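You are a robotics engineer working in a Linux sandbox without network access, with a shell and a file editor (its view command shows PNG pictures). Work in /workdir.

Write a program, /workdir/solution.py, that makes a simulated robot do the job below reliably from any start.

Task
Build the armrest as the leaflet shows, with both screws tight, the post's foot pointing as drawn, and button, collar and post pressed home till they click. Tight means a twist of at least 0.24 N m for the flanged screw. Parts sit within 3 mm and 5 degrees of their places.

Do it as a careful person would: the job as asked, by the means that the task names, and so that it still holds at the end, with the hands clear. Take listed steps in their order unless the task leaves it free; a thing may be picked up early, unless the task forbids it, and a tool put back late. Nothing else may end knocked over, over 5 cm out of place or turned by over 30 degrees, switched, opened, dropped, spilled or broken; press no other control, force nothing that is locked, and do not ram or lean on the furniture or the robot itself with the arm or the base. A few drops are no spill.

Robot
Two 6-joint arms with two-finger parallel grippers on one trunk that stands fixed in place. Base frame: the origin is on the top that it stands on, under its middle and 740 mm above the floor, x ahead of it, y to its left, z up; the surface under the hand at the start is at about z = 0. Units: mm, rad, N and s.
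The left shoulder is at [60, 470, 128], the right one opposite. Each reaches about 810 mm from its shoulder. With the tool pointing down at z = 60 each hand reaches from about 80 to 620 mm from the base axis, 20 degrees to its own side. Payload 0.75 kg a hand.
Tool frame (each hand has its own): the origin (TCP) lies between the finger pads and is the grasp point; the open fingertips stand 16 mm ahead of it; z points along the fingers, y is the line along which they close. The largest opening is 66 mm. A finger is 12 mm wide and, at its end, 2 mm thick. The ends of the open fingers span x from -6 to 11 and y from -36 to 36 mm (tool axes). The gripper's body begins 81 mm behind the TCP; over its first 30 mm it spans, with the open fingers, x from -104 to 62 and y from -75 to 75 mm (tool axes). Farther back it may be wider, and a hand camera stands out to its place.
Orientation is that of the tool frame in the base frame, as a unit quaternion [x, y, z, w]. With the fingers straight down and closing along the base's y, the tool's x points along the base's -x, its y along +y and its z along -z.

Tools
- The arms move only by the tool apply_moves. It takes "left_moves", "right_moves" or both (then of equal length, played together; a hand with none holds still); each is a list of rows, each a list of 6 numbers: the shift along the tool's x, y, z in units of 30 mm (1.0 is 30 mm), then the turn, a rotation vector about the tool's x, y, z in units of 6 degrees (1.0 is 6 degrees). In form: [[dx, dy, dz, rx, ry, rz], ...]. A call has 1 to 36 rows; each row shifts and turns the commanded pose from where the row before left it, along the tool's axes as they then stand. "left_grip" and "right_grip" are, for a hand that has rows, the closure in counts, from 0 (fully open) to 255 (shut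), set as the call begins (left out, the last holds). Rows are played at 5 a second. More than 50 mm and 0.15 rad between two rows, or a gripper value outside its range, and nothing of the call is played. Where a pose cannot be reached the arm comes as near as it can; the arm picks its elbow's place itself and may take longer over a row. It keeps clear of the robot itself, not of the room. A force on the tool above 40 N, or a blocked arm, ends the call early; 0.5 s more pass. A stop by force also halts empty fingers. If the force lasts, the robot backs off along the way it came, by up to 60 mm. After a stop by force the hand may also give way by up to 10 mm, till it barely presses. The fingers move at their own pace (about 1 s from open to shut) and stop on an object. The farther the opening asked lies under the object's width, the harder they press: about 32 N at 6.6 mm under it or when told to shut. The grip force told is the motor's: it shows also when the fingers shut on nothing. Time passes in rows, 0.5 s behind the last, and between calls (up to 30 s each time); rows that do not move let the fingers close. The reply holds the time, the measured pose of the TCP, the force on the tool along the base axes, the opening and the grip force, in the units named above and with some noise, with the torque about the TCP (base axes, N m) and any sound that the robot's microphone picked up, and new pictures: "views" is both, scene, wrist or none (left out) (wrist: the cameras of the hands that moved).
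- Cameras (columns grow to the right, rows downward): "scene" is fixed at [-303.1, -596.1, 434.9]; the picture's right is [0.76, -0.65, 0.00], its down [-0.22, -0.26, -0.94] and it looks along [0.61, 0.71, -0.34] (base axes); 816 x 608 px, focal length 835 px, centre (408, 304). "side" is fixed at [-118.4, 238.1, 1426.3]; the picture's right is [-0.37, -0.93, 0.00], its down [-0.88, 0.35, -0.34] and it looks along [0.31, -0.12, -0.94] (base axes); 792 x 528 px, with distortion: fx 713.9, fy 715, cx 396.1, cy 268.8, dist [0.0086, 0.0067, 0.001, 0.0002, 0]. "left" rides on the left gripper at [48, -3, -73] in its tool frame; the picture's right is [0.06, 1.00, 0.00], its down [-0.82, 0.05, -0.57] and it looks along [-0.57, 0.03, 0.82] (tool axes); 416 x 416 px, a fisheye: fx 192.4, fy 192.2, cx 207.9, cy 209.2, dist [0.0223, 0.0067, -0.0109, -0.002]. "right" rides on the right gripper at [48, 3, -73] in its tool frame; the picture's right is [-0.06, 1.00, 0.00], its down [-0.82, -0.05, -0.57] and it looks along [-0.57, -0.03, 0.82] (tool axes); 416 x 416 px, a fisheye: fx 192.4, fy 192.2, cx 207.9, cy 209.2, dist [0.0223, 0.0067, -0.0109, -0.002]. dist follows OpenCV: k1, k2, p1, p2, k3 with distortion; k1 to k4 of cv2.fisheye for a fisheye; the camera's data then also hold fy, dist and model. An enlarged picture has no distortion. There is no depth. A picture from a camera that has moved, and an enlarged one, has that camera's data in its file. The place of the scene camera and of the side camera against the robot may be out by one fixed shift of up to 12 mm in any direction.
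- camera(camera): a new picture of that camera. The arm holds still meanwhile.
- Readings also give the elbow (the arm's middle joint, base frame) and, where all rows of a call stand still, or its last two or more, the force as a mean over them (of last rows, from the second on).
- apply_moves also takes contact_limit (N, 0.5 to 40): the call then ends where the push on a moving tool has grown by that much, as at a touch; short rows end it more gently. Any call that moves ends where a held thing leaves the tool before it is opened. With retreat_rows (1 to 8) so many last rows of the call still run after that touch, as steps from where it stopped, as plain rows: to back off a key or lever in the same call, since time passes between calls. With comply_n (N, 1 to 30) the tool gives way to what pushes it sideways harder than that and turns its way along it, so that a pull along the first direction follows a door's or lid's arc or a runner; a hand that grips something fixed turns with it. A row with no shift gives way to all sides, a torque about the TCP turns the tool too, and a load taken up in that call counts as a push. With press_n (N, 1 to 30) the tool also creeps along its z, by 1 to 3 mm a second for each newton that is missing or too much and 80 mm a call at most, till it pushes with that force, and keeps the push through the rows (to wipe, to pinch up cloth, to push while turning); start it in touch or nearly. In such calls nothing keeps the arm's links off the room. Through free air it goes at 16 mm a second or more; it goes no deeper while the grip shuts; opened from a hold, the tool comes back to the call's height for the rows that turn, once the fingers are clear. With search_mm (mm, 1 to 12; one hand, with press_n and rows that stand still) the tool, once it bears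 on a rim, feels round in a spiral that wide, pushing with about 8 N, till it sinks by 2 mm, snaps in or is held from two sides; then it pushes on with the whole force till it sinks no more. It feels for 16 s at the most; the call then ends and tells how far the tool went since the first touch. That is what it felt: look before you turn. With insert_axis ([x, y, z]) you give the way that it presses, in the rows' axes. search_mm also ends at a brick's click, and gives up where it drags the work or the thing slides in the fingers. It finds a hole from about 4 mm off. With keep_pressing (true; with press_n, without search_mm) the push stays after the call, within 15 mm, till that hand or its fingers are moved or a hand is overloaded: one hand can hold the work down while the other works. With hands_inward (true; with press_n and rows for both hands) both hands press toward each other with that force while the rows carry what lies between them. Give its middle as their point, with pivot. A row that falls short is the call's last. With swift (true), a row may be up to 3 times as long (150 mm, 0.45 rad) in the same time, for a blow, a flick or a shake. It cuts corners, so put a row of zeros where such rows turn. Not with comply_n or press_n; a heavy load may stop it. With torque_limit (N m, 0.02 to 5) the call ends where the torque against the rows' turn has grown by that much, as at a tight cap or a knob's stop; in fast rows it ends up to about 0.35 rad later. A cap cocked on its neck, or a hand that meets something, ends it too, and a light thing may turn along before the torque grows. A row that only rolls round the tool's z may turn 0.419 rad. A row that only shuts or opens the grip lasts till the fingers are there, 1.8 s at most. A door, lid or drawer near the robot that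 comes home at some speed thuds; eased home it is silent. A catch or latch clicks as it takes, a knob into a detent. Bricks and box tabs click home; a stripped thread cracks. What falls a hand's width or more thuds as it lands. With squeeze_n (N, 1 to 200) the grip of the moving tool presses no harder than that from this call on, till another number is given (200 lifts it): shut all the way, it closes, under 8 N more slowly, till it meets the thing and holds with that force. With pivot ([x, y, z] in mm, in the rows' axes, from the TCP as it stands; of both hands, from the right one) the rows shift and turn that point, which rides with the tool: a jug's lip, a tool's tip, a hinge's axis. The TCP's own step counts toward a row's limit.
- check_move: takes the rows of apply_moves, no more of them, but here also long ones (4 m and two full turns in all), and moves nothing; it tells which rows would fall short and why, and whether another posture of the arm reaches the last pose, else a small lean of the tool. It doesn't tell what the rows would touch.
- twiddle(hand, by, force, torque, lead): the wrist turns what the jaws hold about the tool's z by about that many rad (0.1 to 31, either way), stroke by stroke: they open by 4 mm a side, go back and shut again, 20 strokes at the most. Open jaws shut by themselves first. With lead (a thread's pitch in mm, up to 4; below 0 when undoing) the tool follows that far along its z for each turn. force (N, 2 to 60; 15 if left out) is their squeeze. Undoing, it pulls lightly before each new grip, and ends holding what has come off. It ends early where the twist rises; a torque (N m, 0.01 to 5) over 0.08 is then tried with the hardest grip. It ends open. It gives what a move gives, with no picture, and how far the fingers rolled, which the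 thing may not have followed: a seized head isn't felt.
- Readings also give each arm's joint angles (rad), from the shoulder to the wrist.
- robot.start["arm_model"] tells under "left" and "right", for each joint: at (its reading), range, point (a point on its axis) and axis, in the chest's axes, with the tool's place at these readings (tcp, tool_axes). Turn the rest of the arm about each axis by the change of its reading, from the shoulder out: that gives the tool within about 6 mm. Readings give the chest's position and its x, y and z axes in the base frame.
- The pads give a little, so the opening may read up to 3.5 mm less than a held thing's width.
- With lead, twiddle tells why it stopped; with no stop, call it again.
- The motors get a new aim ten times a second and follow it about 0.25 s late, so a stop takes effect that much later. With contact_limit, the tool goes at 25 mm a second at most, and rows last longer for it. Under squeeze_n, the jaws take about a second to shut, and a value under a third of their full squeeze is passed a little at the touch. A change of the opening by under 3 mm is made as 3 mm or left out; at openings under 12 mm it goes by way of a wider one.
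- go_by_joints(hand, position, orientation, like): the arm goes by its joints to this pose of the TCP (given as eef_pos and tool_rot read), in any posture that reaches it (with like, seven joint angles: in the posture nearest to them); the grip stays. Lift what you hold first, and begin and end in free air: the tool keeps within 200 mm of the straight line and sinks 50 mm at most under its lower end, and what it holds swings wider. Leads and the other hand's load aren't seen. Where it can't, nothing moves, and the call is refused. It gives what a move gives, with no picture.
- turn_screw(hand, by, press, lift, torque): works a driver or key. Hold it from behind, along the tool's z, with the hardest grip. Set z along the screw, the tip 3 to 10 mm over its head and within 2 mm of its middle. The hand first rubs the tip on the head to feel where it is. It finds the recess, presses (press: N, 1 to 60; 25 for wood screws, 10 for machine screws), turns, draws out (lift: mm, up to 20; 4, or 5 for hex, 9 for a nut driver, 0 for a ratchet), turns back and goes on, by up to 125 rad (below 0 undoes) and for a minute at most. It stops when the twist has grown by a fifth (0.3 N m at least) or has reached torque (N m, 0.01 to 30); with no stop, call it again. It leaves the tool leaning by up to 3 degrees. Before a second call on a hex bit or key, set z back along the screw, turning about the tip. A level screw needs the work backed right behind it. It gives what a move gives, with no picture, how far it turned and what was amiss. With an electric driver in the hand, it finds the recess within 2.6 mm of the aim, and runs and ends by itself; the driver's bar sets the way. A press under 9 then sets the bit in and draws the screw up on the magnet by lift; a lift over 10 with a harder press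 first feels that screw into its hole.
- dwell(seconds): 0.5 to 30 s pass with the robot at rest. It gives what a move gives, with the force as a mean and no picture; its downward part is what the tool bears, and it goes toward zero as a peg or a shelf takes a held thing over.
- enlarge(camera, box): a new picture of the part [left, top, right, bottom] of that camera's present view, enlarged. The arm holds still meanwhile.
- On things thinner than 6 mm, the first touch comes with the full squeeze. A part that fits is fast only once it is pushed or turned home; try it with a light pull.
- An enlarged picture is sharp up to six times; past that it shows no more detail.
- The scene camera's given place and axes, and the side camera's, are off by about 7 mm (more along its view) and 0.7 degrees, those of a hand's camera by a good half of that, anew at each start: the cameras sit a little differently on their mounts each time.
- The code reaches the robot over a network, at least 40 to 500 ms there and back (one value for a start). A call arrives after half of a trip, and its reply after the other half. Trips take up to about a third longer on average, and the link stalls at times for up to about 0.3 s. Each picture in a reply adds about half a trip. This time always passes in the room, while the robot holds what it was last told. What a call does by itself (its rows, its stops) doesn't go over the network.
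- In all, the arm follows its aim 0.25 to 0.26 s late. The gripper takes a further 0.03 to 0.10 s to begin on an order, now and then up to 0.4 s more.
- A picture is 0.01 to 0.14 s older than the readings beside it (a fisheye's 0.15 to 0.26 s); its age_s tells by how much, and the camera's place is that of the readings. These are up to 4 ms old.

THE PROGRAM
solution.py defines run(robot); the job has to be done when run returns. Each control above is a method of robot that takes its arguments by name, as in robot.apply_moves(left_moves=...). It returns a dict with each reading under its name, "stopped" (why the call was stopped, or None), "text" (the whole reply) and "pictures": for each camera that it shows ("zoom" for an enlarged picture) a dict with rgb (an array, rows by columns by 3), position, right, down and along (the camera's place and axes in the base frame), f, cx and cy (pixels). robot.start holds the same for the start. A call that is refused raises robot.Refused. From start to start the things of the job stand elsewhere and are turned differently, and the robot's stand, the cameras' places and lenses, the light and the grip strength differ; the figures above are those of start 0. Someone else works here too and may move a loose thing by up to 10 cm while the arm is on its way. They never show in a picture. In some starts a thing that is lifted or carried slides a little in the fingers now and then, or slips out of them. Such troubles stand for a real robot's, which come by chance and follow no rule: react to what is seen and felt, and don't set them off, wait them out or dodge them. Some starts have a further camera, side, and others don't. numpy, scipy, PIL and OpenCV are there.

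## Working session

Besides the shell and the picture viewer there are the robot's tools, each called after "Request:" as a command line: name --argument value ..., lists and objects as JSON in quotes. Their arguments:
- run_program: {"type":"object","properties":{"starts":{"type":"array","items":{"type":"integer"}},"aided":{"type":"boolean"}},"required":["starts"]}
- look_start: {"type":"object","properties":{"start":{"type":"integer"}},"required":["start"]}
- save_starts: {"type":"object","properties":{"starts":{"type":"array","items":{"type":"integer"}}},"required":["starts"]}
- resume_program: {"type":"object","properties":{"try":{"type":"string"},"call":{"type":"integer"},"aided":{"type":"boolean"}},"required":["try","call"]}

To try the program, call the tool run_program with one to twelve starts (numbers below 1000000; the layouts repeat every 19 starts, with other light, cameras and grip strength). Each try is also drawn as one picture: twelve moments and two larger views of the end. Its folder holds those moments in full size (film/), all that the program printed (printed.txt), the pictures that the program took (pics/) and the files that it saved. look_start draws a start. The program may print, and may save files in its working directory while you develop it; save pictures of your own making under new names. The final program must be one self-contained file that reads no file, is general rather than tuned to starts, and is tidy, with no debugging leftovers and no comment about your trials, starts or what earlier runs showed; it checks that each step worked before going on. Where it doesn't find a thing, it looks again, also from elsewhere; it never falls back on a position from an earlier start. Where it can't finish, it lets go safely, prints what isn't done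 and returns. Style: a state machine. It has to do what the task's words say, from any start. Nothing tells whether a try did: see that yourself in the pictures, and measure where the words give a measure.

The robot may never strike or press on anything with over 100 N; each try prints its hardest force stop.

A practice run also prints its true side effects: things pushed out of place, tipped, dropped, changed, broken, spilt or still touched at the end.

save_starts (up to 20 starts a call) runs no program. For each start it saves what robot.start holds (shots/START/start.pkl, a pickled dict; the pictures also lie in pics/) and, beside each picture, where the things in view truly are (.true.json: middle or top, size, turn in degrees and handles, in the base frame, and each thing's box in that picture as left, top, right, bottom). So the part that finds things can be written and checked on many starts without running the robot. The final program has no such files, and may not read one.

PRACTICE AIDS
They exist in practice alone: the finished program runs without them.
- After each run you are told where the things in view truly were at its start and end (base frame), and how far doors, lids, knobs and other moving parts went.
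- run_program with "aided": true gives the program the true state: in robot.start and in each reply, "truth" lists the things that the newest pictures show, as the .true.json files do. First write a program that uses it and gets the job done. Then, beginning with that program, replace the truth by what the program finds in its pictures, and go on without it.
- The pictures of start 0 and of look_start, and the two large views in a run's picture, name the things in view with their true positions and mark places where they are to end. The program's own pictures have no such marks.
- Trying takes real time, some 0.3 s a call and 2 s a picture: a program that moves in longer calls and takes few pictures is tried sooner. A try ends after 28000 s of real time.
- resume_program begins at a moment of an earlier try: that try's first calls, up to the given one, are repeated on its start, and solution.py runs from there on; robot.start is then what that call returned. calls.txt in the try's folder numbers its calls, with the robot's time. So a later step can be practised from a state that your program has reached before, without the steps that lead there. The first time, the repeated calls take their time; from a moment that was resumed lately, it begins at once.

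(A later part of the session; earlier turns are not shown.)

Request:
run_program --starts '[110,111,112,113,114,115,116,117,118,119,120,124]' --aided false

```text
start 110: the program ran to its end; ended at 1396 s after 938 calls; force stops 0; side effects: none; picture: runs/067_start110/film.png
truly, at the start (base frame, mm): backing plate middle [385.0, 240.0, 24.0], turned 0.0 degrees; arm sleeve middle [334.0, 400.0, 50.0], turned -145.0 degrees; button spring middle [316.0, 97.0, 5.0], turned -92.0 degrees; flanged screw middle [171.0, -90.0, 9.0], turned -101.0 degrees; flanged screw middle [412.0, -201.0, 9.0], turned 87.0 degrees; height button middle [352.0, -135.0, 11.0], turned -161.0 degrees; guide collar middle [153.0, 61.0, 9.0], turned -69.0 degrees; arm post middle [186.0, -189.0, 22.0], turned 99.0 degrees; arm pad middle [395.0, 35.0, 31.0], turned -90.0 degrees; cross screwdriver middle [379.0, -281.0, 15.0], turned 11.0 degrees; leaflet middle [639.0, -30.0, 133.0], turned -93.0 degrees
truly, at the end (base frame, mm): backing plate middle [396.0, 35.0, 40.0], turned -90.0 degrees; arm sleeve middle [396.0, 36.0, 92.0], turned -90.0 degrees; button spring middle [395.0, -17.0, 64.0], turned 150.0 degrees; flanged screw middle [396.0, 121.0, 47.0], turned -25.0 degrees; flanged screw middle [395.0, -49.0, 47.0], turned 147.0 degrees; height button middle [396.0, -17.0, 70.0], turned -145.0 degrees; guide collar middle [396.0, 36.0, 139.0], turned -90.0 degrees; arm post middle [432.0, 36.0, 129.0], turned -90.0 degrees; cross screwdriver middle [376.0, -282.0, 15.0], turned 11.0 degrees; arm pad middle [396.0, 36.0, 31.0], turned -90.0 degrees; insulating tape middle [685.0, 515.0, 10.0], turned -90.0 degrees
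A screw is tight: it took a twist of about 0.80 N m.
A screw is tight: it took a twist of about 0.44 N m.
setting the spring in: the spring could not be taken
setting the spring in: no hand can take the spring as it lies
The armrest is built.

start 111: the program ran to its end; ended at 1598 s after 887 calls; force stops 0; side effects: none; picture: runs/067_start111/film.png
truly, at the start (base frame, mm): backing plate middle [335.0, 240.0, 24.0], turned 0.0 degrees; arm sleeve middle [345.0, 418.0, 50.0], turned -88.0 degrees; button spring middle [277.0, -190.0, 13.0], turned 46.0 degrees; flanged screw middle [159.0, -22.0, 9.0], turned 92.0 degrees; flanged screw middle [506.0, -44.0, 9.0], turned -107.0 degrees; height button middle [498.0, -88.0, 11.0], turned -179.0 degrees; guide collar middle [443.0, -101.0, 9.0], turned 82.0 degrees; arm post middle [433.0, 23.0, 29.0], turned 15.0 degrees; arm pad middle [345.0, 35.0, 31.0], turned -90.0 degrees; cross screwdriver middle [448.0, -235.0, 15.0], turned 27.0 degrees; leaflet middle [629.0, 75.0, 133.0], turned -90.0 degrees
truly, at the end (base frame, mm): backing plate middle [345.0, 34.0, 40.0], turned -91.0 degrees; arm sleeve middle [345.0, 33.0, 92.0], turned -91.0 degrees; button spring middle [345.0, -20.0, 64.0], turned -167.0 degrees; flanged screw middle [346.0, 119.0, 47.0], turned -87.0 degrees; flanged screw middle [344.0, -51.0, 47.0], turned -3.0 degrees; height button middle [344.0, -20.0, 70.0], turned -120.0 degrees; guide collar middle [345.0, 33.0, 139.0], turned 89.0 degrees; arm post middle [382.0, 33.0, 129.0], turned -91.0 degrees; cross screwdriver middle [448.0, -237.0, 15.0], turned 28.0 degrees; insulating tape middle [635.0, 515.0, 10.0], turned -90.0 degrees; arm pad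 middle [345.0, 34.0, 31.0], turned -91.0 degrees; marker pen middle [655.0, -405.0, 9.0], turned -105.0 degrees
laying the parts within reach: the left hand was stopped: stopped in row 12 (left hand): the held thing left the tool; the commanded pose is now the measured one
A screw is tight: it took a twist of about 0.70 N m.
A screw is tight: it took a twist of about 0.50 N m.
pressing the post home: the left hand was stopped: stopped in row 35 (left hand): the held thing left the tool; the commanded pose is now the measured one
The armrest is built.

start 112: the program ran to its end; ended at 1358 s after 766 calls; force stops 0; side effects: none; picture: runs/067_start112/film.png
truly, at the start (base frame, mm): backing plate middle [335.0, 240.0, 24.0], turned 0.0 degrees; arm sleeve middle [360.0, 360.0, 50.0], turned 161.0 degrees; button spring middle [226.0, -84.0, 13.0], turned -170.0 degrees; flanged screw middle [268.0, 136.0, 9.0], turned -17.0 degrees; flanged screw middle [152.0, 136.0, 9.0], turned -168.0 degrees; height button middle [513.0, -217.0, 11.0], turned -42.0 degrees; guide collar middle [153.0, -214.0, 9.0], turned 99.0 degrees; arm post middle [480.0, -63.0, 29.0], turned 12.0 degrees; arm pad middle [345.0, 35.0, 31.0], turned -90.0 degrees; cross screwdriver middle [456.0, -301.0, 15.0], turned 12.0 degrees; leaflet middle [619.0, 101.0, 133.0], turned -87.0 degrees
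truly, at the end (base frame, mm): backing plate middle [344.0, 35.0, 40.0], turned -90.0 degrees; arm sleeve middle [344.0, 35.0, 92.0], turned -90.0 degrees; button spring middle [344.0, -17.0, 64.0], turned -168.0 degrees; flanged screw middle [344.0, -50.0, 47.0], turned 36.0 degrees; flanged screw middle [345.0, 120.0, 47.0], turned -2.0 degrees; height button middle [344.0, -18.0, 70.0], turned 33.0 degrees; guide collar middle [344.0, 35.0, 139.0], turned 90.0 degrees; arm post middle [381.0, 35.0, 129.0], turned -91.0 degrees; cross screwdriver middle [452.0, -294.0, 16.0], turned 13.0 degrees; arm pad middle [345.0, 35.0, 31.0], turned -90.0 degrees; insulating tape middle [635.0, 515.0, 10.0], turned -90.0 degrees; leaflet middle [621.0, 104.0, 133.0], turned -87.0 degrees; marker pen middle [655.0, -405.0, 9.0], turned -105.0 degrees
A screw is tight: it took a twist of about 0.43 N m.
A screw is tight: it took a twist of about 0.56 N m.
setting the spring in: the spring does not go in
The armrest is built.

start 113: the program ran to its end; ended at 1098 s after 769 calls; force stops 0; side effects: none; picture: runs/067_start113/film.png
truly, at the start (base frame, mm): backing plate middle [385.0, 190.0, 24.0], turned 0.0 degrees; arm sleeve middle [267.0, 312.0, 50.0], turned 139.0 degrees; button spring middle [426.0, -206.0, 13.0], turned 52.0 degrees; flanged screw middle [316.0, -246.0, 9.0], turned -73.0 degrees; flanged screw middle [484.0, 107.0, 9.0], turned 68.0 degrees; height button middle [248.0, -135.0, 11.0], turned 157.0 degrees; guide collar middle [121.0, -143.0, 9.0], turned -117.0 degrees; arm post middle [510.0, -82.0, 28.0], turned 6.0 degrees; arm pad middle [395.0, -15.0, 31.0], turned -90.0 degrees; cross screwdriver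 middle [445.0, -321.0, 15.0], turned 23.0 degrees; leaflet middle [679.0, 25.0, 133.0], turned -90.0 degrees
truly, at the end (base frame, mm): backing plate middle [395.0, -15.0, 40.0], turned -91.0 degrees; arm sleeve middle [395.0, -15.0, 92.0], turned -91.0 degrees; button spring middle [394.0, -68.0, 64.0], turned 142.0 degrees; flanged screw middle [394.0, -100.0, 47.0], turned 36.0 degrees; flanged screw middle [396.0, 70.0, 47.0], turned 77.0 degrees; height button middle [394.0, -68.0, 70.0], turned 171.0 degrees; guide collar middle [395.0, -15.0, 139.0], turned 89.0 degrees; arm post middle [431.0, -16.0, 129.0], turned -91.0 degrees; cross screwdriver middle [444.0, -322.0, 15.0], turned 23.0 degrees; insulating tape middle [685.0, 465.0, 10.0], turned -90.0 degrees
A screw is tight: it took a twist of about 0.83 N m.
A screw is tight: it took a twist of about 0.87 N m.
pressing the collar home: the collar does not go in
The armrest is built.

start 114: the program ran to its end; ended at 1433 s after 778 calls; force stops 0; side effects: none; picture: runs/067_start114/film.png
truly, at the start (base frame, mm): backing plate middle [335.0, 240.0, 24.0], turned 0.0 degrees; arm sleeve middle [313.0, 434.0, 50.0], turned 164.0 degrees; button spring middle [269.0, 114.0, 13.0], turned -168.0 degrees; flanged screw middle [470.0, 62.0, 9.0], turned 33.0 degrees; flanged screw middle [369.0, -191.0, 9.0], turned -156.0 degrees; height button middle [323.0, -183.0, 11.0], turned -7.0 degrees; guide collar middle [120.0, -142.0, 9.0], turned 159.0 degrees; arm post middle [483.0, -111.0, 24.0], turned 1.0 degrees; arm pad middle [345.0, 35.0, 31.0], turned -90.0 degrees; cross screwdriver middle [435.0, -284.0, 15.0], turned -24.0 degrees; leaflet middle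 [629.0, 75.0, 133.0], turned -90.0 degrees
truly, at the end (base frame, mm): backing plate middle [345.0, 34.0, 40.0], turned -90.0 degrees; arm sleeve middle [345.0, 34.0, 92.0], turned -90.0 degrees; button spring middle [344.0, -20.0, 64.0], turned -93.0 degrees; flanged screw middle [345.0, 120.0, 47.0], turned 120.0 degrees; flanged screw middle [345.0, -50.0, 47.0], turned -104.0 degrees; height button middle [345.0, -19.0, 70.0], turned -78.0 degrees; guide collar middle [345.0, 34.0, 139.0], turned 90.0 degrees; arm post middle [382.0, 34.0, 129.0], turned -90.0 degrees; cross screwdriver middle [437.0, -281.0, 15.0], turned -24.0 degrees; insulating tape middle [635.0, 515.0, 10.0], turned -90.0 degrees; arm pad middle [345.0, 35.0, 31.0], turned -90.0 degrees; marker pen middle [655.0, -405.0, 9.0], turned -105.0 degrees
A screw is tight: it took a twist of about 0.83 N m.
A screw is tight: it took a twist of about 0.63 N m.
The armrest is built.

start 115: the program ran to its end; ended at 1678 s after 1074 calls; force stops 0; side effects: none; picture: runs/067_start115/film.png
truly, at the start (base frame, mm): backing plate middle [385.0, 240.0, 24.0], turned 0.0 degrees; arm sleeve middle [324.0, 425.0, 50.0], turned 60.0 degrees; button spring middle [245.0, -217.0, 13.0], turned 121.0 degrees; flanged screw middle [234.0, 2.0, 9.0], turned -16.0 degrees; flanged screw middle [237.0, -148.0, 9.0], turned -43.0 degrees; height button middle [298.0, 108.0, 11.0], turned 76.0 degrees; guide collar middle [487.0, -4.0, 13.0], turned 98.0 degrees; arm post middle [519.0, 18.0, 39.0], turned 96.0 degrees; arm pad middle [395.0, 35.0, 31.0], turned -90.0 degrees; cross screwdriver middle [447.0, -292.0, 15.0], turned -13.0 degrees; leaflet middle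 [676.0, 78.0, 133.0], turned -88.0 degrees
truly, at the end (base frame, mm): backing plate middle [394.0, 35.0, 40.0], turned -89.0 degrees; arm sleeve middle [395.0, 35.0, 92.0], turned -89.0 degrees; button spring middle [395.0, -17.0, 64.0], turned -89.0 degrees; flanged screw middle [394.0, 121.0, 47.0], turned -154.0 degrees; flanged screw middle [396.0, -49.0, 47.0], turned 51.0 degrees; height button middle [395.0, -18.0, 70.0], turned 125.0 degrees; guide collar middle [395.0, 35.0, 139.0], turned 91.0 degrees; arm post middle [431.0, 36.0, 129.0], turned -89.0 degrees; cross screwdriver middle [445.0, -301.0, 15.0], turned -16.0 degrees; arm pad middle [395.0, 36.0, 31.0], turned -89.0 degrees; insulating tape middle [685.0, 515.0, 10.0], turned -90.0 degrees
A screw is tight: it took a twist of about 0.76 N m.
A screw is tight: it took a twist of about 0.71 N m.
pressing the collar home: no hand can take the collar as it lies
pressing the collar home: the collar is not in its place
The armrest is built.

start 116: the program ran to its end; ended at 1158 s after 770 calls; force stops 0; side effects: none; picture: runs/067_start116/film.png
truly, at the start (base frame, mm): backing plate middle [385.0, 190.0, 24.0], turned 0.0 degrees; arm sleeve middle [447.0, 333.0, 50.0], turned 39.0 degrees; button spring middle [217.0, -179.0, 13.0], turned -179.0 degrees; flanged screw middle [517.0, 106.0, 9.0], turned 122.0 degrees; flanged screw middle [246.0, -75.0, 9.0], turned 45.0 degrees; height button middle [283.0, -167.0, 11.0], turned -50.0 degrees; guide collar middle [174.0, -11.0, 9.0], turned -44.0 degrees; arm post middle [496.0, -161.0, 30.0], turned 0.0 degrees; arm pad middle [395.0, -15.0, 31.0], turned -90.0 degrees; cross screwdriver middle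 [360.0, -314.0, 15.0], turned 15.0 degrees; leaflet middle [679.0, 25.0, 133.0], turned -90.0 degrees
truly, at the end (base frame, mm): backing plate middle [395.0, -15.0, 40.0], turned 89.0 degrees; arm sleeve middle [396.0, -15.0, 92.0], turned -91.0 degrees; button spring middle [395.0, -68.0, 64.0], turned -52.0 degrees; flanged screw middle [396.0, 70.0, 47.0], turned -88.0 degrees; flanged screw middle [395.0, -100.0, 47.0], turned -88.0 degrees; height button middle [395.0, -68.0, 70.0], turned -129.0 degrees; guide collar middle [396.0, -15.0, 139.0], turned -91.0 degrees; arm post middle [432.0, -16.0, 129.0], turned -91.0 degrees; cross screwdriver middle [359.0, -314.0, 15.0], turned 15.0 degrees; insulating tape middle [685.0, 465.0, 10.0], turned -90.0 degrees
A screw is tight: it took a twist of about 0.78 N m.
A screw is tight: it took a twist of about 0.65 N m.
The armrest is built.

start 117: the program ran to its end; ended at 1204 s after 832 calls; force stops 0; side effects: none; picture: runs/067_start117/film.png
truly, at the start (base frame, mm): backing plate middle [385.0, 240.0, 24.0], turned 0.0 degrees; arm sleeve middle [417.0, 375.0, 50.0], turned -14.0 degrees; button spring middle [283.0, -184.0, 13.0], turned 31.0 degrees; flanged screw middle [366.0, -143.0, 9.0], turned 36.0 degrees; flanged screw middle [238.0, -49.0, 9.0], turned 122.0 degrees; height button middle [161.0, -61.0, 11.0], turned 169.0 degrees; guide collar middle [618.0, -181.0, 9.0], turned -34.0 degrees; arm post middle [235.0, 43.0, 30.0], turned -180.0 degrees; arm pad middle [395.0, 35.0, 31.0], turned -90.0 degrees; cross screwdriver middle [293.0, -279.0, 15.0], turned -8.0 degrees; leaflet middle [649.0, 149.0, 133.0], turned -87.0 degrees
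truly, at the end (base frame, mm): backing plate middle [395.0, 36.0, 40.0], turned -91.0 degrees; arm sleeve middle [395.0, 36.0, 92.0], turned -91.0 degrees; button spring middle [395.0, -17.0, 64.0], turned -164.0 degrees; flanged screw middle [394.0, -50.0, 47.0], turned 116.0 degrees; flanged screw middle [396.0, 120.0, 47.0], turned -4.0 degrees; height button middle [395.0, -17.0, 70.0], turned 156.0 degrees; guide collar middle [395.0, 36.0, 139.0], turned 90.0 degrees; arm post middle [432.0, 35.0, 129.0], turned -91.0 degrees; cross screwdriver middle [294.0, -278.0, 15.0], turned -9.0 degrees; leaflet middle [649.0, 149.0, 133.0], turned -87.0 degrees; arm pad middle [395.0, 35.0, 31.0], turned -91.0 degrees; insulating tape middle [685.0, 515.0, 10.0], turned -90.0 degrees
A screw is tight: it took a twist of about 0.78 N m.
A screw is tight: it took a twist of about 0.75 N m.
The armrest is built.

start 118: the program ran to its end; ended at 1178 s after 768 calls; force stops 0; side effects: none; picture: runs/067_start118/film.png
truly, at the start (base frame, mm): backing plate middle [285.0, 190.0, 24.0], turned 0.0 degrees; arm sleeve middle [308.0, 362.0, 50.0], turned -91.0 degrees; button spring middle [378.0, 61.0, 13.0], turned -119.0 degrees; flanged screw middle [186.0, -55.0, 21.0], turned -118.0 degrees; flanged screw middle [182.0, 285.0, 9.0], turned -163.0 degrees; height button middle [127.0, -68.0, 11.0], turned -128.0 degrees; guide collar middle [200.0, -210.0, 9.0], turned -11.0 degrees; arm post middle [383.0, -106.0, 28.0], turned 65.0 degrees; arm pad middle [295.0, -15.0, 31.0], turned -90.0 degrees; insulating tape middle [585.0, 465.0, 10.0], turned -90.0 degrees; leaflet middle [579.0, 25.0, 133.0], turned -90.0 degrees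; cross screwdriver middle [229.0, -346.0, 15.0], turned -38.0 degrees
truly, at the end (base frame, mm): backing plate middle [294.0, -16.0, 40.0], turned 90.0 degrees; arm sleeve middle [294.0, -16.0, 92.0], turned -90.0 degrees; button spring middle [294.0, -69.0, 64.0], turned -104.0 degrees; flanged screw middle [294.0, -101.0, 47.0], turned -112.0 degrees; flanged screw middle [294.0, 69.0, 47.0], turned 12.0 degrees; height button middle [294.0, -69.0, 70.0], turned 137.0 degrees; guide collar middle [294.0, -16.0, 139.0], turned 90.0 degrees; arm post middle [330.0, -16.0, 129.0], turned -90.0 degrees; cross screwdriver middle [224.0, -351.0, 15.0], turned -40.0 degrees; insulating tape middle [585.0, 465.0, 10.0], turned -90.0 degrees; marker pen middle [605.0, -455.0, 9.0], turned -105.0 degrees
A screw is tight: it took a twist of about 0.61 N m.
A screw is tight: it took a twist of about 0.38 N m.
The armrest is built.

start 119: the program ran to its end; ended at 1020 s after 689 calls; force stops 0; side effects: none; picture: runs/067_start119/film.png
truly, at the start (base frame, mm): backing plate middle [385.0, 190.0, 24.0], turned 0.0 degrees; arm sleeve middle [369.0, 276.0, 50.0], turned -173.0 degrees; button spring middle [256.0, 92.0, 13.0], turned 65.0 degrees; flanged screw middle [179.0, -163.0, 9.0], turned -77.0 degrees; flanged screw middle [274.0, -255.0, 9.0], turned 138.0 degrees; height button middle [286.0, 44.0, 11.0], turned -114.0 degrees; guide collar middle [530.0, -139.0, 9.0], turned 66.0 degrees; arm post middle [530.0, -230.0, 22.0], turned 90.0 degrees; arm pad middle [395.0, -15.0, 31.0], turned -90.0 degrees; cross screwdriver middle [334.0, -333.0, 15.0], turned -12.0 degrees; leaflet middle [666.0, 50.0, 133.0],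 turned -86.0 degrees
truly, at the end (base frame, mm): backing plate middle [395.0, -14.0, 40.0], turned 90.0 degrees; arm sleeve middle [395.0, -15.0, 92.0], turned -91.0 degrees; button spring middle [394.0, -68.0, 64.0], turned 59.0 degrees; flanged screw middle [395.0, 71.0, 47.0], turned 62.0 degrees; flanged screw middle [395.0, -99.0, 47.0], turned 0.0 degrees; height button middle [394.0, -68.0, 70.0], turned -80.0 degrees; guide collar middle [395.0, -15.0, 139.0], turned 89.0 degrees; arm post middle [431.0, -15.0, 129.0], turned -91.0 degrees; cross screwdriver middle [333.0, -331.0, 15.0], turned -12.0 degrees; insulating tape middle [685.0, 465.0, 10.0], turned -90.0 degrees
A screw is tight: it took a twist of about 0.47 N m.
A screw is tight: it took a twist of about 0.83 N m.
The armrest is built.

start 120: the program ran to its end; ended at 1156 s after 738 calls; force stops 0; side effects: none; picture: runs/067_start120/film.png
truly, at the start (base frame, mm): backing plate middle [385.0, 190.0, 24.0], turned 0.0 degrees; arm sleeve middle [466.0, 344.0, 50.0], turned 16.0 degrees; button spring middle [536.0, -183.0, 13.0], turned -151.0 degrees; flanged screw middle [260.0, -254.0, 9.0], turned 17.0 degrees; flanged screw middle [308.0, -79.0, 6.0], turned -98.0 degrees; height button middle [253.0, -135.0, 11.0], turned -132.0 degrees; guide collar middle [523.0, -29.0, 9.0], turned -34.0 degrees; arm post middle [450.0, -253.0, 41.0], turned -139.0 degrees; arm pad middle [395.0, -15.0, 31.0], turned -90.0 degrees; cross screwdriver middle [375.0, -325.0, 15.0], turned -1.0 degrees; leaflet middle [679.0, 25.0, 133.0], turned -90.0 degrees
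truly, at the end (base frame, mm): backing plate middle [394.0, -15.0, 40.0], turned -90.0 degrees; arm sleeve middle [395.0, -14.0, 92.0], turned -90.0 degrees; button spring middle [395.0, -67.0, 64.0], turned -32.0 degrees; flanged screw middle [394.0, -99.0, 47.0], turned -70.0 degrees; flanged screw middle [395.0, 71.0, 47.0], turned -143.0 degrees; height button middle [395.0, -67.0, 70.0], turned -105.0 degrees; guide collar middle [395.0, -14.0, 139.0], turned -90.0 degrees; arm post middle [432.0, -14.0, 129.0], turned -91.0 degrees; cross screwdriver middle [374.0, -324.0, 15.0], turned -2.0 degrees; insulating tape middle [685.0, 465.0, 10.0], turned -90.0 degrees
A screw is tight: it took a twist of about 0.93 N m.
A screw is tight: it took a twist of about 0.87 N m.
The armrest is built.

start 124: the program ran to its end; ended at 1232 s after 762 calls; force stops 0; side effects: none; picture: runs/067_start124/film.png
truly, at the start (base frame, mm): backing plate middle [385.0, 190.0, 24.0], turned 0.0 degrees; arm sleeve middle [449.0, 352.0, 50.0], turned 156.0 degrees; button spring middle [274.0, -137.0, 5.0], turned 180.0 degrees; flanged screw middle [289.0, 65.0, 9.0], turned -40.0 degrees; flanged screw middle [296.0, -73.0, 9.0], turned 71.0 degrees; height button middle [526.0, 70.0, 11.0], turned -34.0 degrees; guide collar middle [510.0, -116.0, 9.0], turned 0.0 degrees; arm post middle [198.0, -41.0, 32.0], turned -172.0 degrees; arm pad middle [395.0, -15.0, 31.0], turned -90.0 degrees; cross screwdriver middle [443.0, -296.0, 15.0], turned -9.0 degrees; leaflet middle [677.0, 17.0, 133.0], turned -89.0 degrees
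truly, at the end (base frame, mm): backing plate middle [395.0, -14.0, 40.0], turned 90.0 degrees; arm sleeve middle [395.0, -15.0, 92.0], turned -91.0 degrees; button spring middle [395.0, -68.0, 64.0], turned 149.0 degrees; flanged screw middle [396.0, 71.0, 47.0], turned 111.0 degrees; flanged screw middle [395.0, -99.0, 47.0], turned 66.0 degrees; height button middle [395.0, -68.0, 70.0], turned 26.0 degrees; guide collar middle [395.0, -15.0, 139.0], turned 90.0 degrees; arm post middle [432.0, -15.0, 129.0], turned -90.0 degrees; cross screwdriver middle [449.0, -293.0, 15.0], turned -9.0 degrees; insulating tape middle [685.0, 465.0, 10.0], turned -90.0 degrees
A screw is tight: it took a twist of about 0.80 N m.
A screw is tight: it took a twist of about 0.75 N m.
The armrest is built.
```

View /workdir/runs/067_start111/film.png

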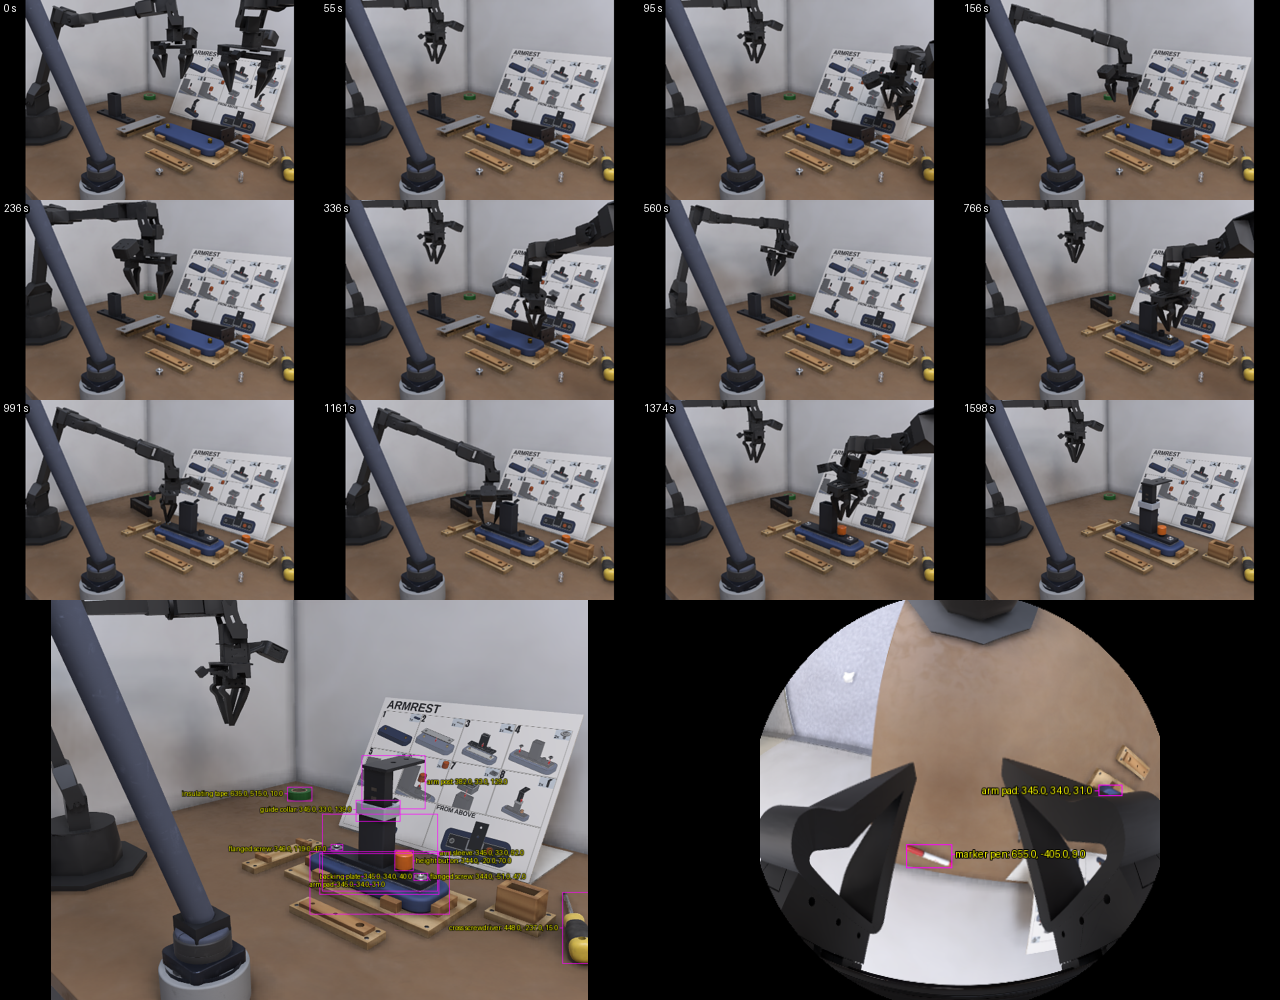

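```bash
cd /workdir; cp solution.py tmp/good_067.py; cmp solution.py runs/067_start111/solution.py && echo same as run; grep -n "^import\|^from" solution.py | tr '\n' ';'; echo; grep -c "open(\|pickle\|truth\|workdir" solution.py; grep -n "print(" solution.py | cut -c1-140
```

```text
same as run
6:import collections;7:import contextlib;8:import copy;9:import enum;10:import functools;11:import itertools;12:import math;14:import cv2;15:import numpy as np;16:from scipy import ndimage, optimize;17:from scipy.spatial.transform import Rotation;
0
2922:                print(f"A screw is tight: it took a twist of about {max(twists):.2f} N m.")
2997:            print("The armrest is built.")
3005:        print("Not done:", "; ".join(state.value for state in states[states.index(self.state):-1]))
3012:            print(f"{self.state.value}: {trouble}")
3026:                    print(f"freeing the {hand.side} hand: {trouble}")
```

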